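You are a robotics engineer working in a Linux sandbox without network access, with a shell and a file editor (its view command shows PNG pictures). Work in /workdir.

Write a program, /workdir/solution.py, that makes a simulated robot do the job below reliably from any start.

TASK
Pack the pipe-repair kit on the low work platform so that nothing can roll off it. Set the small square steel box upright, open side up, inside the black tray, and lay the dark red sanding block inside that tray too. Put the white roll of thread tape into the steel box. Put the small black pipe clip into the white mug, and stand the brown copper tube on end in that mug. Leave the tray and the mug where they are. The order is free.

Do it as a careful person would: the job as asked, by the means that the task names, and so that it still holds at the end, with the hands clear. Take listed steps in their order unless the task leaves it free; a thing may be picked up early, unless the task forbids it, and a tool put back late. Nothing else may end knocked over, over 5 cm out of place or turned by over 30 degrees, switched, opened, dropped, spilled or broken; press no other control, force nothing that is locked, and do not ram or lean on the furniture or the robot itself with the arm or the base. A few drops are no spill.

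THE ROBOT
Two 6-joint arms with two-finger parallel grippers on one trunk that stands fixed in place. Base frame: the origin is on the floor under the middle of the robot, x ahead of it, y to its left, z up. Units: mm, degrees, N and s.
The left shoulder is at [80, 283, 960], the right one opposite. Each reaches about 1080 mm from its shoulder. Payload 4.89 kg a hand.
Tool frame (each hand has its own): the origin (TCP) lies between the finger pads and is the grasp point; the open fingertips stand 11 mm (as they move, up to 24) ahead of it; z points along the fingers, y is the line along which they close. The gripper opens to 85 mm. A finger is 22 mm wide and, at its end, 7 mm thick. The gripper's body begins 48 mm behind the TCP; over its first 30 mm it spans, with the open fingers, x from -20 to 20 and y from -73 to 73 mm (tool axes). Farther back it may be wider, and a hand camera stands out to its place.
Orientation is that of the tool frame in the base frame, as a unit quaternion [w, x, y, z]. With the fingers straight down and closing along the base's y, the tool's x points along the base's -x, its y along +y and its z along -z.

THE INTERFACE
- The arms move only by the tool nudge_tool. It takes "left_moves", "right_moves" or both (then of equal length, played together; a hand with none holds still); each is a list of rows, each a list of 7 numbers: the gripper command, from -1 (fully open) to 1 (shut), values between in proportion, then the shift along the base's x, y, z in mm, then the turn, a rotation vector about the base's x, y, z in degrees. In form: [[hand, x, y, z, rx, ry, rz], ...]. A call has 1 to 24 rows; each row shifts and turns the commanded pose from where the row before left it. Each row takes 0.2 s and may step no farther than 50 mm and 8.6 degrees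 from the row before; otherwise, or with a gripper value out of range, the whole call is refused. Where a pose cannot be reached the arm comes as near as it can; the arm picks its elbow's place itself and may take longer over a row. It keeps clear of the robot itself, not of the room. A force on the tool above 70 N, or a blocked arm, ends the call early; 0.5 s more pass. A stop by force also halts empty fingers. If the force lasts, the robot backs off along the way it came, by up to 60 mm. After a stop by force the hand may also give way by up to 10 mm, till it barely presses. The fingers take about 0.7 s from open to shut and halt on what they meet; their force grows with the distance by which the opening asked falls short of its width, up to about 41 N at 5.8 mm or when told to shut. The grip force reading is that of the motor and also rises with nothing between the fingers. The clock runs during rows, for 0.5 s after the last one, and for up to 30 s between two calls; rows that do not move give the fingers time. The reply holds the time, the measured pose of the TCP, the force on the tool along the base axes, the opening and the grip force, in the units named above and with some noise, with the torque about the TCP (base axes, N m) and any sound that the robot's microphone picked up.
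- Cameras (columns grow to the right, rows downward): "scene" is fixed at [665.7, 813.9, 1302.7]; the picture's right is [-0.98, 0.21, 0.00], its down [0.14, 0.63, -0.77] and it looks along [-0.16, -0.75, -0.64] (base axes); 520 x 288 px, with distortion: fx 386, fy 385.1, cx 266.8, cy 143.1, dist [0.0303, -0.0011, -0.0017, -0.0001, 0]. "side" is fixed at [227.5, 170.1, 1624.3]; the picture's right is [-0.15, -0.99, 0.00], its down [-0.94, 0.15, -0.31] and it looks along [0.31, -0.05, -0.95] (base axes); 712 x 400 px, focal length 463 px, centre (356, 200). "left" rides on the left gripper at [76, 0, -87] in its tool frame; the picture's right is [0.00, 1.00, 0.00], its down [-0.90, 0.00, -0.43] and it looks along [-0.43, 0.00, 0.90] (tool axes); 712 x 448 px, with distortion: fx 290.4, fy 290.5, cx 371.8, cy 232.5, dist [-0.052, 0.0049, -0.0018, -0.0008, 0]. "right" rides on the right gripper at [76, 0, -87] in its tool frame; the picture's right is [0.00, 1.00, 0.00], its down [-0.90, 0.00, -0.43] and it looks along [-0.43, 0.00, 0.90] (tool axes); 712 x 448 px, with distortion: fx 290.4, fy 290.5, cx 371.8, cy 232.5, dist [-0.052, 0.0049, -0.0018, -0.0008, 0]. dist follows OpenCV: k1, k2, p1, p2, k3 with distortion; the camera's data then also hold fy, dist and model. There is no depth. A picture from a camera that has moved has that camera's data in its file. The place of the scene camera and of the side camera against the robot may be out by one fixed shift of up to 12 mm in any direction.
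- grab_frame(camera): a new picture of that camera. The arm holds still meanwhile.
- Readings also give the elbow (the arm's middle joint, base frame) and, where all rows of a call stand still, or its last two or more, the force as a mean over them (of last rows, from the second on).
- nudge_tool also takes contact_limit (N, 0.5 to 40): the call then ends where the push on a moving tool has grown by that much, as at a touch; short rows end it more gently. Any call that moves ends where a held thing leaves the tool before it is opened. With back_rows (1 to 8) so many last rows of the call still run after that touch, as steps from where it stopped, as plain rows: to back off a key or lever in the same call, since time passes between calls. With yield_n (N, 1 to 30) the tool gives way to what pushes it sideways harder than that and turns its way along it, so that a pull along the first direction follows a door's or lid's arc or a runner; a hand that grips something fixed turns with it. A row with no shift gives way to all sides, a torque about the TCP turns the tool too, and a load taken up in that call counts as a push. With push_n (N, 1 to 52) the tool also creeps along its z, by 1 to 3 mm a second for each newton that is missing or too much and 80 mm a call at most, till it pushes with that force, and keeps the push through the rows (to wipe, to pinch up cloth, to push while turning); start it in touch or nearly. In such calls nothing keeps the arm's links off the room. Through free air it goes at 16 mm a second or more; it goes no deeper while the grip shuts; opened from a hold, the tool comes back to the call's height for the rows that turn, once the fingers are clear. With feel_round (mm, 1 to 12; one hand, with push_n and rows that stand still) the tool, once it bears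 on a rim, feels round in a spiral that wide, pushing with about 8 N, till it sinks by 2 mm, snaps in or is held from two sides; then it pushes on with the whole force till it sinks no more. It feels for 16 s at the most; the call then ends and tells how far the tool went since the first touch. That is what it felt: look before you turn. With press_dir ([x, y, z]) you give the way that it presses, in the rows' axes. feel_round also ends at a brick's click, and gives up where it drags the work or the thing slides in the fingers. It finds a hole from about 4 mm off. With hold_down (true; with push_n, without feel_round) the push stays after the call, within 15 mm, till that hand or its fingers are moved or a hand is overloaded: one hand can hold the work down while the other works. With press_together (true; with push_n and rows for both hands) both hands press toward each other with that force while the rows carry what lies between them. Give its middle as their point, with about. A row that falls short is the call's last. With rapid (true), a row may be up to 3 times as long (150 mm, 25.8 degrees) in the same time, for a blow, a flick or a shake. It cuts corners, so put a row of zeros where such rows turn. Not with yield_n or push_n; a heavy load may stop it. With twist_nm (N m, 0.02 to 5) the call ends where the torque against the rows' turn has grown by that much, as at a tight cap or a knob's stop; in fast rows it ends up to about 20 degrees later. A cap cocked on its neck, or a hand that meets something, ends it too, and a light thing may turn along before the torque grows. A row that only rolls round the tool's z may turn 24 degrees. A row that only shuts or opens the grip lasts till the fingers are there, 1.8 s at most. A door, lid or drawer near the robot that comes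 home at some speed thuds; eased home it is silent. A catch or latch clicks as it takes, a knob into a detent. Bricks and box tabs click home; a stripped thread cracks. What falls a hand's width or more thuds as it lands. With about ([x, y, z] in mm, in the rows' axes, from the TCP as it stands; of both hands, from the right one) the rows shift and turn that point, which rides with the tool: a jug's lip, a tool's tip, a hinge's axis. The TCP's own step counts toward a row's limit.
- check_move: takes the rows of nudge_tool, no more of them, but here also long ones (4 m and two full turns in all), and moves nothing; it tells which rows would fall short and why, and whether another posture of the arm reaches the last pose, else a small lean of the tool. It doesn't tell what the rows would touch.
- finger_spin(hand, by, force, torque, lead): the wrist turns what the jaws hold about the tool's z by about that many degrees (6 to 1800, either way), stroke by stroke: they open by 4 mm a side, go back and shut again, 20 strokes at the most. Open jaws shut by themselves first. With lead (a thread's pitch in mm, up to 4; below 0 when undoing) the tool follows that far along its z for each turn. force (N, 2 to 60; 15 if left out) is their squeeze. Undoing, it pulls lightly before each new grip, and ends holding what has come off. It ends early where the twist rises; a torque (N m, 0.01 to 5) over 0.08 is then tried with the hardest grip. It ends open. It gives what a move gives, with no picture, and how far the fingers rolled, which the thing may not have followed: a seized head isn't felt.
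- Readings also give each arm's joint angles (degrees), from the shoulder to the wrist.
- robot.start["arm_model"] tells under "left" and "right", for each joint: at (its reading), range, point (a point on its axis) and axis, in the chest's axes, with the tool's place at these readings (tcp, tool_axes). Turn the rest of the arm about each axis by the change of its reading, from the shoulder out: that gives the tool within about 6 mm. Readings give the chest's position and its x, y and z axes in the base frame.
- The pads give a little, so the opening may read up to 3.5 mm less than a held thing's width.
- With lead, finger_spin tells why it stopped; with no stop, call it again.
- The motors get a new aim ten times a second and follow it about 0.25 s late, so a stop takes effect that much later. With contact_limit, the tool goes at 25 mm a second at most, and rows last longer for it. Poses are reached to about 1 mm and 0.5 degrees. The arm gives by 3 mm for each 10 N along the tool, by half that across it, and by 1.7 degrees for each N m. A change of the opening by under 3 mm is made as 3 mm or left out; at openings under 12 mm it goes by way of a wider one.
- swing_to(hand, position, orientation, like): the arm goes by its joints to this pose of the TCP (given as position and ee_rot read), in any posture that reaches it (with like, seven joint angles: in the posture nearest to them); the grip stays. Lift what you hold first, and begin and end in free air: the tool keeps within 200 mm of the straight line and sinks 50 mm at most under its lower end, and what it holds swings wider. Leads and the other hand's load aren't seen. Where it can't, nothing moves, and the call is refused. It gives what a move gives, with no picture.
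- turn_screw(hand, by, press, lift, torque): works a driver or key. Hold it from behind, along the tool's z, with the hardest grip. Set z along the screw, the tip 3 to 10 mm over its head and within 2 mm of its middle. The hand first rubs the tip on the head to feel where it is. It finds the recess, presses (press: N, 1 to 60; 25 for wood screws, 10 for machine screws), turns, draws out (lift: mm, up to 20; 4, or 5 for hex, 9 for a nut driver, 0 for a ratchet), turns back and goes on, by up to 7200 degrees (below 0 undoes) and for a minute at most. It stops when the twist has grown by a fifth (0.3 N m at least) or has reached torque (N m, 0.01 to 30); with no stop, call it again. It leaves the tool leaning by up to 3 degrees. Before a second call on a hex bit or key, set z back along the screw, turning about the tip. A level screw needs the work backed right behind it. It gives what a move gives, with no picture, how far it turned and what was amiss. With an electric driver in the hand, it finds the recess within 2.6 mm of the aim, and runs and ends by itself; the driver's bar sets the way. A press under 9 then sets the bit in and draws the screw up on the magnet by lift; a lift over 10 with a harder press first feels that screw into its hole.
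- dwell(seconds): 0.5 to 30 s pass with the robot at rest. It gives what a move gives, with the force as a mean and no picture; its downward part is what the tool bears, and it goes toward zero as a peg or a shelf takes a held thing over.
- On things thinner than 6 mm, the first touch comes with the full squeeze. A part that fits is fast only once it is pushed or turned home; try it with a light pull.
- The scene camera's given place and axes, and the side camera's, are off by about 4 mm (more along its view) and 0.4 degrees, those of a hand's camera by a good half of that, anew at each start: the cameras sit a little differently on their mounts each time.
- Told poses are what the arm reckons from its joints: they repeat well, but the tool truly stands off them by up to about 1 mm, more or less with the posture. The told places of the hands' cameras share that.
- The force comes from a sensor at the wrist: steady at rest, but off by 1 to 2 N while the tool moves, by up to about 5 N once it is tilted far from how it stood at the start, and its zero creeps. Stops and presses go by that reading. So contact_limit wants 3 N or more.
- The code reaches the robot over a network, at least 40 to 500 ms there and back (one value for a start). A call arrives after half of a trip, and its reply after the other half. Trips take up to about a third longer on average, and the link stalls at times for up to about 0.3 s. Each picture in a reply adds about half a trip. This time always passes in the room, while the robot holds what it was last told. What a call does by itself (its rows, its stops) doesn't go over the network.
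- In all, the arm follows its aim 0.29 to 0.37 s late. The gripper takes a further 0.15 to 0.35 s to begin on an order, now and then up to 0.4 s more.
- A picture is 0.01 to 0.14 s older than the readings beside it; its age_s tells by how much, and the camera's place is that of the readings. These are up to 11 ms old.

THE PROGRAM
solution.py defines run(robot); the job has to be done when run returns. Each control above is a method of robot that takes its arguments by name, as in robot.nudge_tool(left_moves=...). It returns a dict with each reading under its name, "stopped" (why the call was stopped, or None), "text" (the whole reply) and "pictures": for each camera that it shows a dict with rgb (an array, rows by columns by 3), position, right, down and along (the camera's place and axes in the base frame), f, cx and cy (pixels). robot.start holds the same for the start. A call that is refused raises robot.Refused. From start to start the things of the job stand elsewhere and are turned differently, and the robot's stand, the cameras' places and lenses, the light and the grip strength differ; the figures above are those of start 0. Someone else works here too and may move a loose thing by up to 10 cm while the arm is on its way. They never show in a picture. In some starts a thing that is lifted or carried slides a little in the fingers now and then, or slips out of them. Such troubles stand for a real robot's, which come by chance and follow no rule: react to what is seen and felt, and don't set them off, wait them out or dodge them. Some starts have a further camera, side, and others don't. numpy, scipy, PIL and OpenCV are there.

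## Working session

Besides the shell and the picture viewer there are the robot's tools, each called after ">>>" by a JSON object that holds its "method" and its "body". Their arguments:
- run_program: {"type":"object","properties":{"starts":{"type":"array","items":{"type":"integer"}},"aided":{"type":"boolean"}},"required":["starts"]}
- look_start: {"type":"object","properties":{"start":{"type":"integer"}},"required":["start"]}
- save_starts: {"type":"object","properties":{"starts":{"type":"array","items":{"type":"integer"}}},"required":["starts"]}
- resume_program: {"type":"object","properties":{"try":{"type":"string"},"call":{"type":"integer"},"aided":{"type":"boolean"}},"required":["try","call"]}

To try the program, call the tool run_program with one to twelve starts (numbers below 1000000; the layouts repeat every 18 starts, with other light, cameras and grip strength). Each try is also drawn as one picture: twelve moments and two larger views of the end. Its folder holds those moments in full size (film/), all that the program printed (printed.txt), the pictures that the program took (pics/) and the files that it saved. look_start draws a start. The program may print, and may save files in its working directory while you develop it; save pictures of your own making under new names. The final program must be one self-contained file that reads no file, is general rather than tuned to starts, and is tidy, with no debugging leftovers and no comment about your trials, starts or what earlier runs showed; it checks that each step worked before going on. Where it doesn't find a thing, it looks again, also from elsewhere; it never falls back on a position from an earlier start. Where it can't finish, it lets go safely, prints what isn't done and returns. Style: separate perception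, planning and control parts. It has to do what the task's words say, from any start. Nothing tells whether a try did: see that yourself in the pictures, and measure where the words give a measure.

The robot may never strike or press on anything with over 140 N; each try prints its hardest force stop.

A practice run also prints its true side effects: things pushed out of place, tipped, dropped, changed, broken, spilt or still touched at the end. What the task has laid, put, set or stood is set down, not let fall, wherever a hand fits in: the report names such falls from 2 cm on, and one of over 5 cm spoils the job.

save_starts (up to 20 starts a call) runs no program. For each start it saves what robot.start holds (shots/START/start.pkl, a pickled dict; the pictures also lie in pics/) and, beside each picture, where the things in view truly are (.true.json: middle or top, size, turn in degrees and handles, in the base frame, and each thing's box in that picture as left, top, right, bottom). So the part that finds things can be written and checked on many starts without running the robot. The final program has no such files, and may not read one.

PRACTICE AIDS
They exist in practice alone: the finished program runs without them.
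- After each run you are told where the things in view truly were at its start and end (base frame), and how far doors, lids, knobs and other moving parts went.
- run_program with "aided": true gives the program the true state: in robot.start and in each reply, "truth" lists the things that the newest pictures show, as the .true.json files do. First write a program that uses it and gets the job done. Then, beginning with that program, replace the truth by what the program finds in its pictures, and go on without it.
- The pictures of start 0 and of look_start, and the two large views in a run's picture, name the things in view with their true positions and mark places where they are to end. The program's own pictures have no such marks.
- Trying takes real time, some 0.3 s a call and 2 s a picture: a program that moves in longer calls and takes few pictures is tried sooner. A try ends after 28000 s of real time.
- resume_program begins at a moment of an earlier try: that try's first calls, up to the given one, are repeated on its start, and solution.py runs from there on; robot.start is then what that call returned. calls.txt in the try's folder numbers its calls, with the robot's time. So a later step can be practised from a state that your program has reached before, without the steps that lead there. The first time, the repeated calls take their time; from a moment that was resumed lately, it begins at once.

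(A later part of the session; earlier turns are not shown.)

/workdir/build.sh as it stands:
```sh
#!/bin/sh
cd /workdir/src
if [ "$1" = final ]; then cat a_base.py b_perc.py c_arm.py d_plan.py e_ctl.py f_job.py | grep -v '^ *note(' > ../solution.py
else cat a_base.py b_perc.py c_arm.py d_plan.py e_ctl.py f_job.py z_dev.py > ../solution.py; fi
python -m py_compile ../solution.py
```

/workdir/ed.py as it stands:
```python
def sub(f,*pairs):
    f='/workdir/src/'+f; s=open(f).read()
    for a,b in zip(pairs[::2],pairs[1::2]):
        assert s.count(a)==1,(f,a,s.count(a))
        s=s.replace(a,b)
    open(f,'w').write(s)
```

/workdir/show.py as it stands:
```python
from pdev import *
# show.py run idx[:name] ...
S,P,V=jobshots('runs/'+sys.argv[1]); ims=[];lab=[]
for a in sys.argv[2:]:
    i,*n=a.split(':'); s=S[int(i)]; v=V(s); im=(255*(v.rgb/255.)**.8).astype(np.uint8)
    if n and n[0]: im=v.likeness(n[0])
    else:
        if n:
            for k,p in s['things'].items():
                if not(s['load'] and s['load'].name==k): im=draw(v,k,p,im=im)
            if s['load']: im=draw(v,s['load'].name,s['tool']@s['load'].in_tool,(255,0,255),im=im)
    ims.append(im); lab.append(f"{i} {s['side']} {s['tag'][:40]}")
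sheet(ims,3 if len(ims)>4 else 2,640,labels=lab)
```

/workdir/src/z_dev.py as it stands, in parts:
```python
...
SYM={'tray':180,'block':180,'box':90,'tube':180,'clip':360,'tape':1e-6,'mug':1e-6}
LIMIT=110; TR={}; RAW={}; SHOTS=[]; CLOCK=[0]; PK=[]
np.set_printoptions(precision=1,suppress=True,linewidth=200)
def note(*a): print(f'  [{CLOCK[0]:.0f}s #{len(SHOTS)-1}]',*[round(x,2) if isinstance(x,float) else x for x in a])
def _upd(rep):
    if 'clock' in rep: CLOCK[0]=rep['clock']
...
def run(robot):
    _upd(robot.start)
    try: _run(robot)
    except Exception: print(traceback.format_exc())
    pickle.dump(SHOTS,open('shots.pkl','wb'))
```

```bash
cd /workdir; for s in 6 7 9 11; do echo == $s; grep -n -E 'plan|Trouble|STOP|short|sank|packed|sight|clip in mug' runs/017_start$s/printed.txt | cut -c1-130; done
```

```text
== 6
15:  [20s #5] plan box tray ('right', 3)
24:  [68s #12] short box 0.0
27:  [76s #14] packed box True
28:  [76s #14] plan tape box ('right', 4)
39:  [109s #22] short tape 0.0
42:  [117s #24] packed tape True
43:  [117s #24] plan block tray ('right', 8)
52:  [153s #31] short block 0.0
55:  [161s #33] packed block True
56:  [161s #33] plan clip mug ('right', 35)
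65:  [200s #40] short clip 0.0
68:  [209s #42] clip in mug 0.42 [9.  4.5] -152.0 
69:  [209s #42] packed clip True
70:  [209s #42] plan tube mug ('right', 12)
73:  [213s #44] clip in mug 0.46 [9.  4.5] -152.0 
80:  [253s #49] STOP stopped in row 4 (right hand): the force on the tool changed by as much as was asked; the commanded pose now 
81:  [253s #49] short tube 23.01
82:  [264s #49] STOP stopped in row 17 (right hand): the force on the tool changed by as much as was asked; the commanded pose now
83:  [264s #49] sank to 0.8 from 12.0 aside 19.51
87:  [271s #50] packed tube True
101:The kit is packed.
== 7
15:  [22s #5] plan box tray ('right', 4)
24:  [75s #12] short box 0.0
27:  [85s #14] packed box True
28:  [85s #14] plan tape box ('right', 4)
39:  [126s #22] short tape 0.0
42:  [136s #24] packed tape True
43:  [136s #24] plan block tray ('right', 11)
52:  [178s #31] short block 0.0
55:  [187s #33] packed block True
56:  [187s #33] plan clip mug ('right', 34)
65:  [232s #40] short clip 0.0
68:  [242s #42] clip in mug 0.47 [1.5 1.5] -144.0 
69:  [242s #42] packed clip True
70:  [242s #42] plan tube mug ('right', 13)
73:  [249s #44] clip in mug 0.34 [1.5 1.5] -144.0 
80:  [292s #49] STOP stopped in row 5 (right hand): the force on the tool changed by as much as was asked; the commanded pose now 
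81:  [292s #49] short tube 22.09
82:  [304s #49] STOP stopped in row 17 (right hand): the force on the tool changed by as much as was asked; the commanded pose now
83:  [304s #49] sank to 0.9 from 12.0 aside 19.98
87:  [312s #50] packed tube True
101:The kit is packed.
== 9
15:  [24s #5] plan box tray ('left', 3)
24:  [85s #12] short box 0.0
27:  [96s #14] packed box True
28:  [96s #14] plan tape box ('left', 3)
34:Trouble: the fingers did not get hold of the tape.
49:  [154s #25] plan block tray ('left', 8)
58:  [212s #32] short block 0.0
61:  [223s #34] packed block True
62:  [223s #34] plan clip mug ('right', 35)
71:  [279s #41] short clip 0.0
74:  [290s #43] clip in mug 0.39 [3. 6.] 72.0 
75:  [290s #43] packed clip True
76:  [290s #43] plan tape box ('left', 3)
87:  [342s #51] short tape 0.0
90:  [353s #53] packed tape True
91:  [353s #53] plan tube mug ('right', 17)
94:  [365s #55] clip in mug 0.38 [-1.5  6. ] 72.0 
101:  [421s #60] STOP stopped in row 7 (right hand): the force on the tool changed by as much as was asked; the commanded pose now
102:  [421s #60] short tube 19.37
103:  [434s #60] STOP stopped in row 17 (right hand): the force on the tool changed by as much as was asked; the commanded pose no
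104:  [434s #60] sank to 1.2 from 12.0 aside 19.28
108:  [442s #61] packed tube True
122:The kit is packed.
== 11
15:  [19s #5] plan block tray ('left', 5)
24:  [67s #12] short block 0.0
27:  [75s #14] packed block True
28:  [75s #14] plan box tray ('right', 3)
37:  [116s #21] STOP stopped in row 6 (right hand): the force on the tool changed by as much as was asked; the commanded pose now 
38:  [116s #21] short box 0.89
41:  [124s #23] packed box True
42:  [124s #23] plan tape box ('right', 2)
53:  [158s #31] short tape 0.0
56:  [166s #33] packed tape True
57:  [166s #33] plan clip mug ('right', 36)
67:  [204s #40] short clip 0.0
70:  [214s #42] clip in mug 0.57 [9.  4.5] 32.0 
71:  [214s #42] packed clip True
72:  [214s #42] plan tube mug ('right', 19)
75:  [217s #44] clip in mug 0.64 [7.5 3. ] 32.0 
82:  [260s #49] STOP stopped in row 6 (right hand): the force on the tool changed by as much as was asked; the commanded pose now 
83:  [260s #49] short tube 20.91
84:  [271s #49] STOP stopped in row 17 (right hand): the force on the tool changed by as much as was asked; the commanded pose now
85:  [271s #49] sank to 0.3 from 12.0 aside 18.94
89:  [278s #50] packed tube True
103:The kit is packed.
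```

```bash
cd /workdir && export OMP_NUM_THREADS=1; sed -n 28,48p runs/017_start9/printed.txt | cut -c1-190; python show.py 017_start9 17: 18: 19: 20:; grep -n -B2 -A12 -E '^ *6[0-9][ :.]' runs/017_start9/calls.txt | head -40 | cut -c1-200
```

```text
  [96s #14] plan tape box ('left', 3)
  [104s #16] fit find box 2v s0.77 f0.84 seen1.00 at [676.9 143.  589.6] moved [-1.2  0.9  2.6] tilt 0 err [-0.1 -0.   4.6] yaw 0 truetilt 0
  [104s #16] look box 1.58
  [110s #18] fit find tape 2v s0.75 f1.00 seen1.00 at [773.7 -69.8 578.3] moved [ 0.1  0.4 -1.7] tilt 0 err [-0.3  0.2  1.3] yaw 0 truetilt 0
  [110s #18] look tape 1.52
  [113s #19] fit track tape 1v s0.78 f0.91 seen1.00 at [773.7 -69.4 578.3] moved [-0.1  0.4  0. ] tilt 0 err [-0.3  0.6  1.3] yaw 0 truetilt 0
Trouble: the fingers did not get hold of the tape.
  [154s #25] fit find mug 6v s0.88 f0.82 seen1.00 at [482.6 337.2 623.9] moved [ 0.6  0.3 -0.6] tilt 0 err [-2.  -0.1  1.9] yaw 0 truetilt 0
  [154s #25] look mug 1.04
  [154s #25] fit find tray 6v s0.66 f0.86 seen1.00 at [640.4 177.3 587.1] moved [ 2.3  0.8 -2.4] tilt 0 err [-2.6 -1.7  1.1] yaw -0 truetilt 0
  [154s #25] look tray 1.05
  [154s #25] fit find block 6v s0.54 f0.82 seen1.00 at [808.9  60.  584. ] moved [ 1.6  0.6 -0.5] tilt 0 err [-5.1  1.   3. ] yaw 0 truetilt 0
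  [154s #25] look block 1.88
  [154s #25] fit find box 6v s0.59 f0.78 seen1.00 at [674.1 142.9 588. ] moved [-0.2  1.   1.9] tilt 0 err [-2.9 -0.1  3. ] yaw 1 truetilt 0
  [154s #25] look box 1.01
  [154s #25] fit find tape 6v s0.47 f0.82 seen1.00 at [ 728.9 -131.5  579.4] moved [ 0.4 -0.5 -0.6] tilt 0 err [-4.1  1.5  2.4] yaw 0 truetilt 0
  [154s #25] look tape 1.2
  [154s #25] fit find tube 6v s0.49 f0.76 seen1.00 at [ 898.  -133.5  587.1] moved [-3.3 -2.3  1.4] tilt 0 err [-7.   1.5  5.1] yaw 0 truetilt 0
  [154s #25] look tube 1.38
  [154s #25] fit find clip 6v s0.23 f0.58 seen1.00 at [873.9 -26.4 574.4] moved [ 1.1  0.5 -3.6] tilt 0 err [-6.1  1.6 -0.6] yaw 3 truetilt 0
  [154s #25] look clip 1.26
58-58 113.7 s grab_frame
59-59 116.2 s nudge_tool
60:60 117.5 s nudge_tool
61:61 120.4 s nudge_tool
62:62 122.7 s nudge_tool
63:63 125.4 s nudge_tool
64:64 127.5 s nudge_tool
65:65 131.2 s nudge_tool
66:66 133.9 s nudge_tool
67:67 134.3 s grab_frame
68:68 136.8 s nudge_tool
69:69 137.2 s grab_frame
70-70 139.8 s nudge_tool
71-71 140.2 s grab_frame
72-72 143.5 s nudge_tool
73-73 147.8 s nudge_tool
74-74 148.2 s grab_frame
75-75 151.1 s nudge_tool
76-76 151.5 s grab_frame
77-77 154.2 s nudge_tool
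78-78 154.7 s grab_frame
79-79 168.6 s nudge_tool
80-80 172.6 s nudge_tool
81-81 173.0 s grab_frame
```

View /workdir/view/a.jpg

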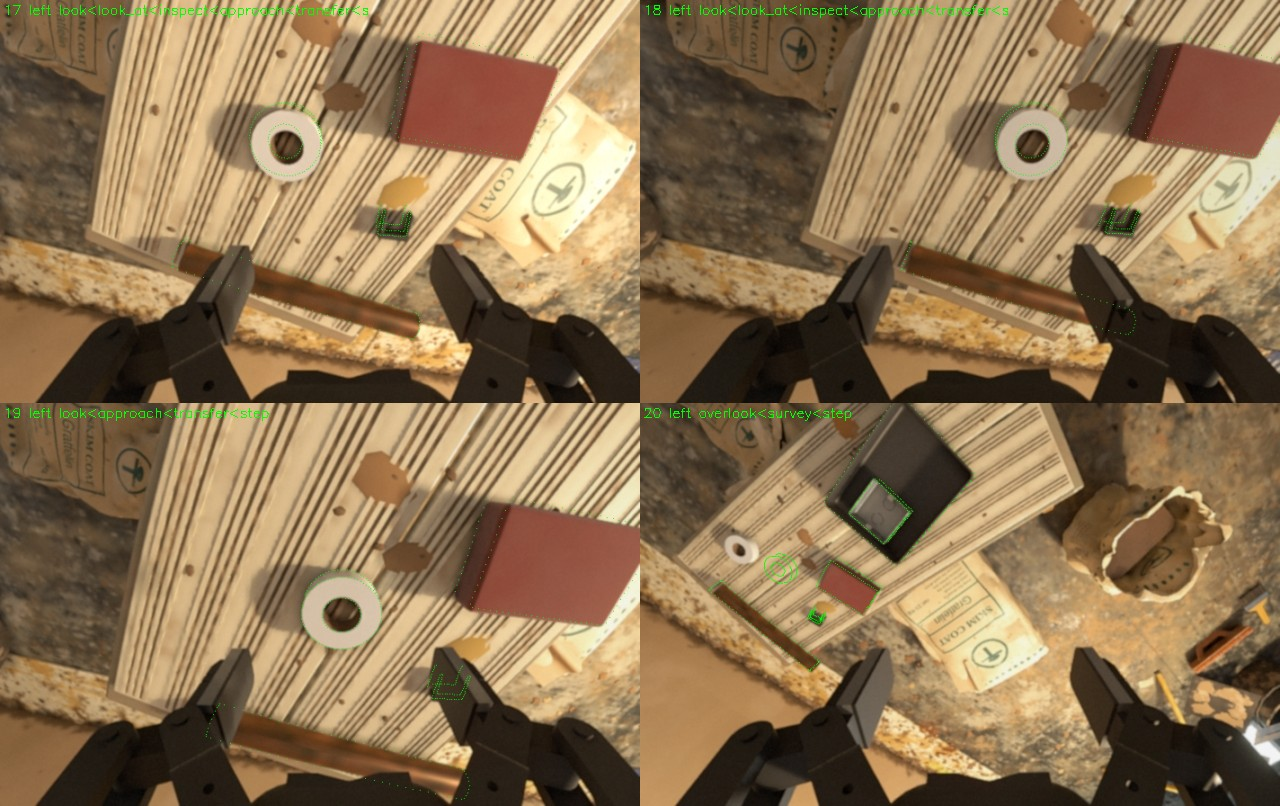

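```bash
cd /workdir && python - <<'E'
from ed import sub
sub('z_dev.py','''def note(*a): print(f'  [{CLOCK[0]:.0f}s #{len(SHOTS)-1}]',*[round(x,2) if isinstance(x,float) else x for x in a])
''','''import builtins
LOG=[]
def note(*a):
    a=[round(x,2) if isinstance(x,float) else x for x in a]
    LOG.append(f'  [{CLOCK[0]:.0f}s #{len(SHOTS)-1}] '+' '.join(map(str,a)))
    if a[0]=='plan': builtins.print(f'\\n#{len(SHOTS)-1}',a[1],a[2][:4],a[3][0][0],a[3][1],end=': ')
    elif a[0]=='short' and a[2]>0: builtins.print('short',round(a[2]),end='; ')
    elif a[0]=='sank to': builtins.print('sank to',round(a[1]),end='; ')
    elif a[0]=='clip in mug': builtins.print('cim',a[1],a[2],a[4],end='; ')
def print(*a): LOG.append(' '.join(map(str,a))); builtins.print(f'#{len(SHOTS)-1}',*a,end=' ')
''',"""    pickle.dump(SHOTS,open('shots.pkl','wb'))""","""    pickle.dump(SHOTS,open('shots.pkl','wb')); open('log.txt','w').write('\\n'.join(LOG)+'\\n')""","LIMIT=110","LIMIT=150")
E
./build.sh
```

```text
(no output)
```

>>> {"method": "run_program", "body": {"starts": [116,118,120,121,122,123,125,108]}}

```text
start 116: the program ran to its end; ended at 340 s after 222 calls; force stops 0; side effects: none; picture: runs/018_start116/film.png
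truly, at the start (base frame, mm): steel back box middle [611.0, -117.0, 581.0], turned 137.0 degrees; tray top [625.0, 166.0, 573.0], turned 30.0 degrees; abrasive block middle [705.0, -45.0, 581.0], turned -132.0 degrees; thread tape roll middle [561.0, 10.0, 577.0], turned 149.0 degrees; steel back box top [611.0, -117.0, 572.0], turned 137.0 degrees; 20 mm black clip middle [747.0, -271.0, 575.0], turned -145.0 degrees; site mug top [515.0, 279.0, 575.0], turned 22.0 degrees; tarnished copper pipe middle [851.0, -197.0, 582.0], turned 89.0 degrees; patterned mug middle [533.0, 286.0, 621.0], turned 22.0 degrees; paperwork tray middle [625.0, 166.0, 586.0], turned 30.0 degrees
truly, at the end (base frame, mm): steel back box middle [582.0, 128.0, 586.0], turned 121.0 degrees; tray top [622.0, 165.0, 573.0], turned 30.0 degrees; abrasive block middle [654.0, 182.0, 586.0], turned -60.0 degrees; thread tape roll middle [589.0, 126.0, 586.0], turned 146.0 degrees; steel back box top [582.0, 128.0, 577.0], turned 121.0 degrees; 20 mm black clip middle [514.0, 286.0, 582.0], turned -87.0 degrees; site mug top [515.0, 274.0, 576.0], turned 28.0 degrees; tarnished copper pipe middle [517.0, 260.0, 696.0], turned -151.0 degrees

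#5 block tray r 6: 
#19 box tray r 10: 
#28 tape box r 2: 
#38 clip mug r 36: cim 0.44 [7.5 4.5] ; 
#47 tube mug r 13: cim 0.62 [6.  7.5] ; short 22; sank to 12; sank to 12; sank to 12; sank to 1; #61 The kit is packed.

start 118: the program ran to its end; ended at 410 s after 246 calls; force stops 0; side effects: none; picture: runs/018_start118/film.png
truly, at the start (base frame, mm): steel back box middle [634.0, -77.0, 581.0], turned 37.0 degrees; tray top [673.0, 203.0, 573.0], turned 29.0 degrees; abrasive block middle [747.0, -11.0, 581.0], turned 147.0 degrees; thread tape roll middle [875.0, -127.0, 577.0], turned 35.0 degrees; steel back box top [634.0, -77.0, 572.0], turned 37.0 degrees; 20 mm black clip middle [830.0, -74.0, 575.0], turned -155.0 degrees; site mug top [530.0, 301.0, 575.0], turned 52.0 degrees; tarnished copper pipe middle [800.0, -184.0, 582.0], turned -45.0 degrees; patterned mug middle [541.0, 315.0, 621.0], turned 52.0 degrees; paperwork tray middle [673.0, 203.0, 586.0], turned 29.0 degrees
truly, at the end (base frame, mm): steel back box middle [633.0, 170.0, 585.0], turned 29.0 degrees; tray top [673.0, 203.0, 573.0], turned 29.0 degrees; abrasive block middle [701.0, 218.0, 585.0], turned 119.0 degrees; thread tape roll middle [634.0, 170.0, 585.0], turned 65.0 degrees; steel back box top [633.0, 170.0, 576.0], turned 29.0 degrees; 20 mm black clip middle [538.0, 303.0, 581.0], turned -93.0 degrees; site mug top [527.0, 300.0, 575.0], turned 53.0 degrees; tarnished copper pipe middle [541.0, 299.0, 707.0], turned 159.0 degrees

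#5 block tray l 5: 
#14 box tray r 7: 
#23 tape box r 4: 
#33 clip mug r 34: cim 0.6 [3.  4.5] ; 
#42 tube mug r 13: cim 0.55 [4.5 4.5] ; #47 Trouble: the tube slipped out of the fingers. 
#53 tube mug r 13: cim 0.7 [4.5 4.5] ; short 21; sank to 12; sank to 12; sank to 11; sank to 11; #67 The kit is packed.

start 120: the program ran to its end; ended at 381 s after 199 calls; force stops 0; side effects: steel back box was let fall 3 cm into its place; picture: runs/018_start120/film.png
truly, at the start (base frame, mm): steel back box middle [630.0, -53.0, 581.0], turned -45.0 degrees; tray top [664.0, 172.0, 573.0], turned -45.0 degrees; abrasive block middle [773.0, 36.0, 581.0], turned -92.0 degrees; thread tape roll middle [694.0, -142.0, 577.0], turned -45.0 degrees; steel back box top [630.0, -53.0, 572.0], turned -45.0 degrees; 20 mm black clip middle [871.0, -141.0, 575.0], turned -107.0 degrees; site mug top [435.0, 278.0, 575.0], turned -132.0 degrees; tarnished copper pipe middle [813.0, -44.0, 582.0], turned 53.0 degrees; patterned mug middle [422.0, 264.0, 622.0], turned -132.0 degrees; paperwork tray middle [664.0, 172.0, 586.0], turned -45.0 degrees
truly, at the end (base frame, mm): steel back box middle [692.0, 147.0, 586.0], turned -37.0 degrees; tray top [661.0, 174.0, 573.0], turned -45.0 degrees; abrasive block middle [626.0, 210.0, 586.0], turned -136.0 degrees; thread tape roll middle [685.0, 146.0, 585.0], turned 13.0 degrees; steel back box top [692.0, 147.0, 576.0], turned -37.0 degrees; 20 mm black clip middle [430.0, 271.0, 582.0], turned -38.0 degrees; site mug top [437.0, 281.0, 576.0], turned -133.0 degrees; tarnished copper pipe middle [446.0, 293.0, 696.0], turned -148.0 degrees

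#5 box tray l 3: 
#14 tape box l 3: 
#24 block tray r 13: 
#33 clip mug r 36: cim 0.57 [-1.5 -4.5] ; 
#42 tube mug r 16: cim 0.55 [-1.5 -4.5] ; short 24; sank to 0; #56 The kit is packed.

start 121: the program ran to its end; ended at 422 s after 217 calls; force stops 0; side effects: none; picture: runs/018_start121/film.png
truly, at the start (base frame, mm): steel back box middle [651.0, -25.0, 581.0], turned 134.0 degrees; tray top [607.0, 143.0, 573.0], turned -45.0 degrees; abrasive block middle [794.0, 52.0, 581.0], turned 118.0 degrees; thread tape roll middle [694.0, -142.0, 577.0], turned -45.0 degrees; steel back box top [651.0, -25.0, 572.0], turned 134.0 degrees; 20 mm black clip middle [906.0, -98.0, 575.0], turned 115.0 degrees; site mug top [585.0, 384.0, 575.0], turned -110.0 degrees; tarnished copper pipe middle [856.0, -167.0, 582.0], turned 147.0 degrees; patterned mug middle [579.0, 366.0, 621.0], turned -110.0 degrees; paperwork tray middle [607.0, 143.0, 586.0], turned -45.0 degrees
truly, at the end (base frame, mm): steel back box middle [640.0, 107.0, 586.0], turned 135.0 degrees; tray top [606.0, 142.0, 574.0], turned -45.0 degrees; abrasive block middle [580.0, 177.0, 586.0], turned 45.0 degrees; thread tape roll middle [645.0, 107.0, 586.0], turned -34.0 degrees; steel back box top [640.0, 107.0, 577.0], turned 135.0 degrees; 20 mm black clip middle [588.0, 389.0, 581.0], turned 149.0 degrees; tarnished copper pipe middle [574.0, 366.0, 695.0], turned 29.0 degrees; patterned mug middle [576.0, 361.0, 622.0], turned -108.0 degrees

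#5 box tray l 2: 
#14 tape box l 3: 
#24 block tray l 9: 
#33 clip mug r 42: cim 0.24 [15.  13.5] on edge; #42 Trouble: the clip is not seen in the mug. cim 0.74 [1.5 3. ] ; 
#50 tube mug r 16: cim 0.22 [ 0.  22.5] on edge; short 20; sank to 1; #64 The kit is packed.

start 122: the program ran to its end; ended at 445 s after 218 calls; force stops 0; side effects: none; picture: runs/018_start122/film.png
truly, at the start (base frame, mm): steel back box middle [552.0, -22.0, 581.0], turned -162.0 degrees; tray top [667.0, 95.0, 573.0], turned 48.0 degrees; abrasive block middle [700.0, -65.0, 581.0], turned -136.0 degrees; thread tape roll middle [901.0, -256.0, 577.0], turned 24.0 degrees; steel back box top [552.0, -22.0, 572.0], turned -162.0 degrees; 20 mm black clip middle [827.0, -231.0, 575.0], turned 89.0 degrees; site mug top [407.0, 207.0, 575.0], turned -43.0 degrees; tarnished copper pipe middle [795.0, -275.0, 582.0], turned -42.0 degrees; paperwork tray middle [667.0, 95.0, 586.0], turned 48.0 degrees
truly, at the end (base frame, mm): steel back box middle [633.0, 57.0, 585.0], turned -133.0 degrees; tray top [667.0, 95.0, 573.0], turned 48.0 degrees; abrasive block middle [698.0, 120.0, 585.0], turned -42.0 degrees; thread tape roll middle [625.0, 55.0, 585.0], turned 55.0 degrees; steel back box top [633.0, 57.0, 576.0], turned -133.0 degrees; 20 mm black clip middle [404.0, 213.0, 581.0], turned 125.0 degrees; site mug top [411.0, 203.0, 575.0], turned -47.0 degrees; tarnished copper pipe middle [401.0, 216.0, 707.0], turned -79.0 degrees

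#5 box tray r 3: 
#14 tape box r 4: 
#24 clip mug r 37: cim 0.41 [-7.5  9. ] ; 
#33 block tray r 17: 
#44 tube mug r 14: cim 0.63 [-6.   7.5] ; short 23; sank to 12; sank to 12; sank to 12; sank to 11; #58 The kit is packed.

start 123: the program ran to its end; ended at 341 s after 197 calls; force stops 0; side effects: none; picture: runs/018_start123/film.png
truly, at the start (base frame, mm): steel back box middle [525.0, -34.0, 581.0], turned 143.0 degrees; tray top [643.0, 203.0, 573.0], turned 138.0 degrees; abrasive block middle [730.0, 1.0, 581.0], turned -176.0 degrees; thread tape roll middle [659.0, -178.0, 577.0], turned -45.0 degrees; steel back box top [525.0, -34.0, 572.0], turned 143.0 degrees; 20 mm black clip middle [830.0, -120.0, 575.0], turned 15.0 degrees; site mug top [427.0, 253.0, 575.0], turned 60.0 degrees; tarnished copper pipe middle [821.0, -203.0, 582.0], turned -53.0 degrees; patterned mug middle [437.0, 269.0, 622.0], turned 60.0 degrees; paperwork tray middle [643.0, 203.0, 586.0], turned 138.0 degrees
truly, at the end (base frame, mm): steel back box middle [674.0, 168.0, 586.0], turned 138.0 degrees; tray top [639.0, 198.0, 574.0], turned 137.0 degrees; abrasive block middle [607.0, 227.0, 587.0], turned -133.0 degrees; thread tape roll middle [675.0, 170.0, 586.0], turned -20.0 degrees; steel back box top [674.0, 168.0, 577.0], turned 138.0 degrees; 20 mm black clip middle [421.0, 247.0, 584.0], turned 131.0 degrees; site mug top [431.0, 255.0, 578.0], turned 62.0 degrees; tarnished copper pipe middle [445.0, 264.0, 698.0], turned -150.0 degrees

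#5 box tray l 4: 
#14 tape box l 4: 
#24 block tray r 7: 
#33 clip mug r 35: cim 0.52 [-9. -9.] ; 
#42 tube mug r 13: cim 0.52 [-7.5 -7.5] ; short 20; sank to 0; #56 The kit is packed.

start 125: the program ran to its end; ended at 395 s after 199 calls; force stops 0; side effects: none; picture: runs/018_start125/film.png
truly, at the start (base frame, mm): steel back box middle [630.0, -53.0, 581.0], turned -45.0 degrees; tray top [607.0, 143.0, 573.0], turned -45.0 degrees; abrasive block middle [726.0, 16.0, 581.0], turned -153.0 degrees; thread tape roll middle [733.0, -94.0, 577.0], turned -35.0 degrees; steel back box top [630.0, -53.0, 572.0], turned -45.0 degrees; 20 mm black clip middle [812.0, -240.0, 575.0], turned -149.0 degrees; site mug top [442.0, 309.0, 575.0], turned -41.0 degrees; tarnished copper pipe middle [898.0, -88.0, 582.0], turned 141.0 degrees; patterned mug middle [456.0, 297.0, 622.0], turned -41.0 degrees; paperwork tray middle [607.0, 143.0, 586.0], turned -45.0 degrees
truly, at the end (base frame, mm): steel back box middle [640.0, 108.0, 586.0], turned -45.0 degrees; tray top [607.0, 142.0, 574.0], turned -45.0 degrees; abrasive block middle [584.0, 167.0, 586.0], turned -135.0 degrees; thread tape roll middle [639.0, 107.0, 585.0], turned -21.0 degrees; steel back box top [640.0, 108.0, 576.0], turned -45.0 degrees; 20 mm black clip middle [443.0, 314.0, 582.0], turned -102.0 degrees; site mug top [440.0, 303.0, 576.0], turned -38.0 degrees; tarnished copper pipe middle [439.0, 288.0, 696.0], turned 28.0 degrees

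#5 block tray r 4: 
#14 box tray l 3: 
#23 tape box l 3: 
#33 clip mug r 36: cim 0.46 [3.  7.5] ; 
#42 tube mug r 14: cim 0.47 [3.  7.5] ; short 21; sank to 0; #56 The kit is packed.

start 108: the program ran to its end; ended at 337 s after 208 calls; force stops 0; side effects: none; picture: runs/018_start108/film.png
truly, at the start (base frame, mm): steel back box middle [616.0, -11.0, 581.0], turned 120.0 degrees; tray top [600.0, 209.0, 573.0], turned 55.0 degrees; abrasive block middle [715.0, 54.0, 581.0], turned -45.0 degrees; thread tape roll middle [536.0, 44.0, 577.0], turned -65.0 degrees; steel back box top [616.0, -11.0, 572.0], turned 120.0 degrees; 20 mm black clip middle [794.0, 10.0, 575.0], turned 106.0 degrees; site mug top [484.0, 327.0, 575.0], turned 176.0 degrees; tarnished copper pipe middle [844.0, -139.0, 582.0], turned -98.0 degrees; patterned mug middle [466.0, 329.0, 622.0], turned 176.0 degrees; paperwork tray middle [600.0, 209.0, 586.0], turned 55.0 degrees
truly, at the end (base frame, mm): steel back box middle [570.0, 164.0, 585.0], turned 145.0 degrees; tray top [600.0, 209.0, 573.0], turned 55.0 degrees; abrasive block middle [619.0, 237.0, 585.0], turned -35.0 degrees; thread tape roll middle [566.0, 159.0, 585.0], turned -67.0 degrees; steel back box top [570.0, 164.0, 576.0], turned 145.0 degrees; 20 mm black clip middle [476.0, 332.0, 581.0], turned 150.0 degrees; site mug top [487.0, 325.0, 575.0], turned 176.0 degrees; tarnished copper pipe middle [500.0, 317.0, 695.0], turned 22.0 degrees

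#5 box tray r 3: 
#19 tape box r 2: 
#29 block tray r 6: 
#38 clip mug r 35: cim 0.46 [-9.   4.5] ; 
#47 tube mug r 14: cim 0.42 [-9.  3.] ; short 22; sank to 0; #61 The kit is packed.
```

```bash
cd /workdir && export OMP_NUM_THREADS=1; sed -n 15,32p runs/018_start120/log.txt | cut -c1-190; sed -n 20,45p runs/018_start120/calls.txt | tr '\n' ';'; python show.py 018_start120 10: 11: 12: 13: 14:
```

```text
  [24s #5] plan box tray ('left', 3)
  [48s #7] fit find tray 2v s0.57 f0.69 seen1.00 at [662.5 172.  587. ] moved [ 1.2  1.  -1.5] tilt 0 
  [48s #7] look tray 1.69
  [54s #9] fit find box 2v s0.57 f0.68 seen1.00 at [628.9 -52.8 581.6] moved [ 1.6  0.6 -1.9] tilt 0 
  [54s #9] look box 1.28
  [57s #10] fit track box 1v s0.54 f0.42 seen1.00 at [629.  -52.8 581.6] moved [ 0.1 -0.   0. ] tilt 0 
  [70s #11] fit measure_load box 1v s0.66 f0.23 seen0.77 at [629.5 -53.2 630.6] moved [ 0.6 -0.6 -0. ] tilt 0 
  [70s #11] fit measure_load box 1v s0.42 f0.29 seen1.00 at [645.1 -68.7 607.1] moved [ 16.3 -16.1 -23.5] tilt 23 
  [74s #12] fit measure_load box 1v s0.51 f0.27 seen1.00 at [697.2 137.3 636. ] moved [-0.9  1.  -0.1] tilt 1 
  [74s #12] fit track tray 1v s0.58 f0.79 seen0.62 at [662.1 172.  587. ] moved [-0.4  0.   0. ] tilt 0 
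  [82s #12] short box 0.0
  [92s #14] fit find box 2v s0.70 f0.83 seen1.00 at [688.9 147.9 587.6] moved [-0.2  0.   1.7] tilt 0 
  [92s #14] look box 1.45
  [92s #14] packed box True
  [92s #14] plan tape box ('left', 3)
  [99s #16] fit find box 2v s0.74 f0.76 seen1.00 at [689.5 148.2 587.9] moved [-0.4  1.2  2. ] tilt 0 
  [99s #16] look box 1.48
  [105s #18] fit find tape 2v s0.83 f1.00 seen1.00 at [ 693.8 -142.4  577. ] moved [-0.1 -0.7 -2. ] tilt 0 
20 51.5 s nudge_tool;21 51.9 s grab_frame;22 53.8 s nudge_tool;23 54.2 s grab_frame;24 55.2 s check_move;25 56.9 s nudge_tool;26 57.2 s grab_frame;27 59.2 s nudge_tool;28 60.5 s nudge_tool;29 63.3 s nudge_tool;30 65.5 s nudge_tool;31 68.3 s nudge_tool;32 70.3 s nudge_tool;33 70.7 s grab_frame;34 71.6 s check_move;35 74.1 s nudge_tool;36 74.4 s grab_frame;37 75.2 s check_move;38 76.5 s nudge_tool;39 79.3 s nudge_tool;40 81.5 s nudge_tool;41 83.6 s nudge_tool;42 85.6 s nudge_tool;43 87.7 s nudge_tool;44 89.7 s nudge_tool;45 90.0 s grab_frame;
```

View /workdir/view/a.jpg

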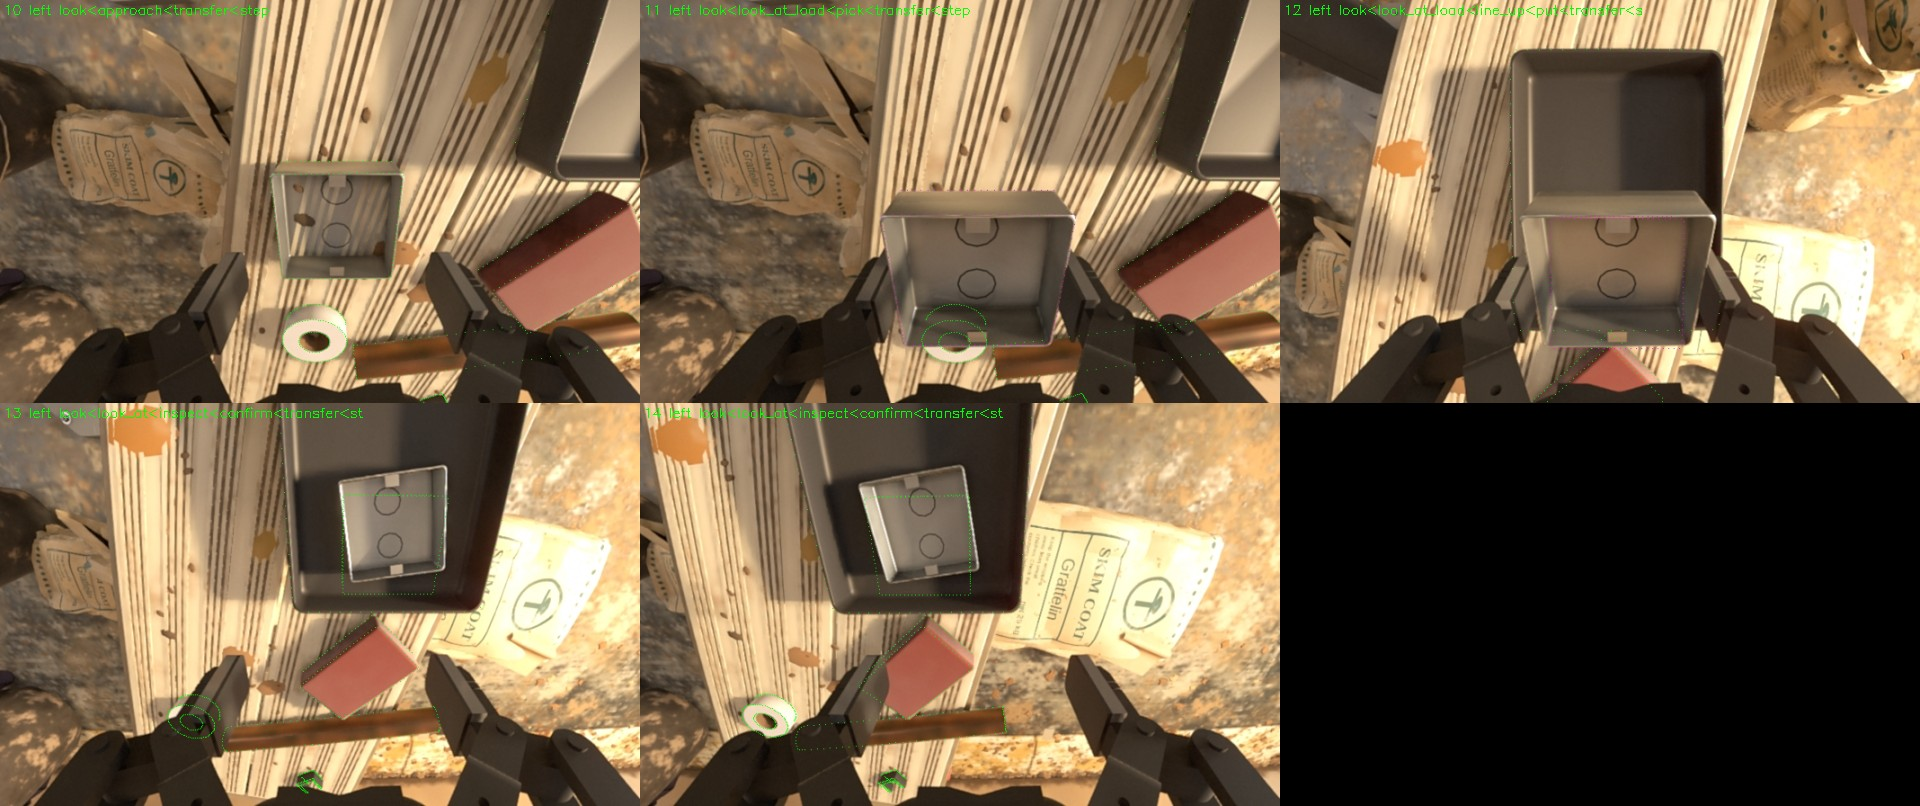

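```bash
cd /workdir && export OMP_NUM_THREADS=1; grep -n -E 'short|sank|clip in mug|STOP' runs/018_start122/log.txt | cut -c1-120; awk '$2>300 && $2<400' runs/018_start122/calls.txt | tr '\n' ';'; echo; grep -n -E 'short|sank|clip in mug' runs/018_start118/log.txt | cut -c1-120;  awk '$2>290 && $2<330' runs/018_start118/calls.txt | tr '\n' ';'; echo; grep -n -E 'short|sank|clip in mug' runs/018_start116/log.txt | cut -c1-120;  awk '$2>235 && $2<270' runs/018_start116/calls.txt | tr '\n' ';'; echo; grep -h -E 'measure_load' runs/018*/log.txt | awk '{print $5,$7,$8}' | sort | awk '{printf "%s %s %s; ",$1,$2,$3}'
```

```text
24:  [84s #12] short box 0.0
40:  [145s #22] short tape 0.0
53:  [210s #31] short clip 0.0
56:  [222s #33] clip in mug 0.41 [-7.5  9. ] 128.0 
71:  [278s #42] short block 0.0
78:  [296s #46] clip in mug 0.63 [-6.   7.5] 128.0 
85:  [344s #51] STOP stopped in row 4 (right hand): the force on the tool changed by as much as was asked; the commanded
86:  [344s #51] short tube 22.62
87:  [356s #51] STOP stopped in row 8 (right hand): the force on the tool changed by as much as was asked; the commanded
88:  [356s #51] sank to 11.8 from 12.0 aside 20.76
89:  [366s #51] STOP stopped in row 9 (right hand): the force on the tool changed by as much as was asked; the commanded
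90:  [366s #51] sank to 11.7 from 12.0 aside 20.86
91:  [377s #51] STOP stopped in row 9 (right hand): the force on the tool changed by as much as was asked; the commanded
92:  [377s #51] sank to 11.7 from 12.0 aside 20.11
93:  [387s #51] STOP stopped in row 8 (right hand): the force on the tool changed by as much as was asked; the commanded
94:  [387s #51] sank to 11.4 from 12.0 aside 21.06
95:  [392s #51] STOP stopped in row 8 (right hand): the force on the tool changed by as much as was asked; the commanded
156 301.9 s nudge_tool;157 302.4 s grab_frame;158 304.7 s nudge_tool;159 305.3 s grab_frame;160 307.3 s check_move;161 309.9 s nudge_tool;162 310.4 s grab_frame;163 313.1 s nudge_tool;164 314.4 s nudge_tool;165 317.4 s nudge_tool;166 319.5 s nudge_tool;167 321.8 s nudge_tool;168 324.1 s nudge_tool;169 324.6 s grab_frame;170 325.6 s check_move;171 329.5 s nudge_tool;172 330.0 s grab_frame;173 331.0 s check_move;174 332.3 s nudge_tool;175 336.7 s nudge_tool;176 342.6 s nudge_tool;177 344.4 s nudge_tool;178 346.8 s nudge_tool;179 349.3 s nudge_tool;180 350.6 s nudge_tool;181 353.0 s nudge_tool;182 355.6 s nudge_tool;183 358.0 s nudge_tool;184 359.7 s nudge_tool;185 361.1 s nudge_tool;186 363.4 s nudge_tool;187 366.2 s nudge_tool;188 368.6 s nudge_tool;189 370.3 s nudge_tool;190 371.6 s nudge_tool;191 374.0 s nudge_tool;192 376.7 s nudge_tool;193 379.1 s nudge_tool;194 380.8 s nudge_tool;195 382.1 s nudge_tool;196 384.5 s nudge_tool;197 387.1 s nudge_tool;198 389.9 s nudge_tool;199 392.4 s nudge_tool;200 394.8 s nudge_tool;201 398.1 s nudge_tool;
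24:  [72s #12] short block 0.0
37:  [123s #21] short box 0.0
52:  [168s #31] short tape 0.0
65:  [214s #40] short clip 0.0
68:  [223s #42] clip in mug 0.6 [3.  4.5] -96.0 
73:  [229s #44] clip in mug 0.55 [4.5 4.5] -96.0 
94:  [289s #55] clip in mug 0.7 [4.5 4.5] -96.0 
102:  [327s #60] short tube 21.31
104:  [336s #60] sank to 11.6 from 12.0 aside 20.35
106:  [345s #60] sank to 11.5 from 12.0 aside 19.37
108:  [354s #60] sank to 11.3 from 12.0 aside 19.96
110:  [362s #60] sank to 11.2 from 12.0 aside 19.93
184 293.0 s nudge_tool;185 293.1 s grab_frame;186 294.9 s nudge_tool;187 295.0 s grab_frame;188 296.7 s check_move;189 299.0 s nudge_tool;190 299.1 s grab_frame;191 301.3 s nudge_tool;192 302.3 s nudge_tool;193 304.8 s nudge_tool;194 306.8 s nudge_tool;195 308.6 s nudge_tool;196 310.3 s nudge_tool;197 310.4 s grab_frame;198 310.8 s check_move;199 314.2 s nudge_tool;200 314.3 s grab_frame;201 314.7 s check_move;202 315.7 s nudge_tool;203 319.6 s nudge_tool;204 325.2 s nudge_tool;205 327.1 s nudge_tool;206 329.0 s nudge_tool;
29:  [79s #17] short block 0.0
42:  [123s #26] short box 0.0
57:  [162s #36] short tape 0.0
70:  [208s #45] short clip 0.0
73:  [217s #47] clip in mug 0.44 [7.5 4.5] -88.0 
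78:  [221s #49] clip in mug 0.62 [6.  7.5] -88.0 
86:  [263s #54] short tube 22.41
88:  [272s #54] sank to 12.1 from 12.0 aside 19.7
90:  [280s #54] sank to 12.0 from 12.0 aside 20.4
92:  [289s #54] sank to 12.1 from 12.0 aside 21.1
94:  [300s #54] sank to 0.7 from 12.0 aside 18.9
170 237.3 s nudge_tool;171 239.3 s nudge_tool;172 241.2 s nudge_tool;173 243.1 s nudge_tool;174 243.2 s grab_frame;175 243.6 s check_move;176 249.2 s nudge_tool;177 250.3 s nudge_tool;178 250.4 s grab_frame;179 250.8 s check_move;180 251.7 s nudge_tool;181 255.6 s nudge_tool;182 261.1 s nudge_tool;183 262.6 s nudge_tool;184 264.5 s nudge_tool;185 266.6 s nudge_tool;186 267.5 s nudge_tool;187 269.4 s nudge_tool;
block s0.36 f0.91; block s0.38 f1.00; block s0.39 f0.86; block s0.40 f0.92; block s0.41 f0.99; block s0.44 f0.81; block s0.48 f0.84; block s0.49 f0.86; block s0.50 f0.84; block s0.51 f0.74; block s0.51 f0.99; block s0.52 f0.80; block s0.53 f0.84; block s0.53 f0.89; block s0.53 f0.98; block s0.54 f0.80; block s0.54 f0.84; block s0.57 f0.89; box s0.42 f0.29; box s0.51 f0.27; box s0.55 f0.27; box s0.57 f0.36; box s0.60 f0.62; box s0.62 f0.20; box s0.62 f0.20; box s0.64 f0.48; box s0.65 f0.41; box s0.66 f0.23; box s0.66 f0.56; box s0.66 f0.76; box s0.68 f0.71; box s0.73 f0.74; box s0.75 f0.85; box s0.78 f0.70; box s0.82 f0.55; box s0.83 f0.65; clip s-0.06 f0.00; clip s0.17 f0.44; clip s0.23 f0.36; clip s0.25 f0.40; clip s0.28 f0.09; clip s0.30 f0.73; clip s0.34 f0.74; clip s0.39 f0.71; clip s0.42 f0.55; clip s0.42 f0.60; clip s0.43 f0.65; clip s0.45 f0.77; clip s0.45 f0.96; clip s0.46 f0.70; clip s0.48 f0.74; clip s0.51 f0.93; clip s0.54 f0.76; tape s0.65 f0.58; tape s0.67 f0.65; tape s0.68 f0.49; tape s0.69 f0.53; tape s0.70 f0.63; tape s0.71 f0.36; tape s0.71 f0.36; tape s0.71 f0.58; tape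 s0.72 f0.60; tape s0.74 f0.51; tape s0.77 f0.49; tape s0.80 f0.57; tape s0.80 f0.61; tape s0.80 f0.77; tape s0.80 f0.82; tape s0.81 f0.79; tape s0.82 f0.55; tape s0.82 f0.75; tape s0.84 f0.82; tape s0.86 f0.85; tape s0.87 f0.80; tape s0.89 f0.75; tape s0.90 f0.77; tape s0.90 f0.79; tape s0.91 f0.76; tube s0.40 f0.86; tube s0.46 f0.86; tube s0.47 f0.96; tube s0.56 f0.96; tube s0.57 f0.70; tube s0.57 f0.83; tube s0.58 f0.79; tube s0.63 f0.69; tube s0.64 f0.69; tube s0.65 f1.00; tube s0.67 f0.82; tube s0.67 f0.96; tube s0.68 f0.81; tube s0.68 f0.94; tube s0.70 f0.86; tube s0.73 f0.96; 
```

```bash
cd /workdir && export OMP_NUM_THREADS=1; python show.py 018_start121 41: 42: 49: 50: 51: 52:
```

```text
(no output)
```

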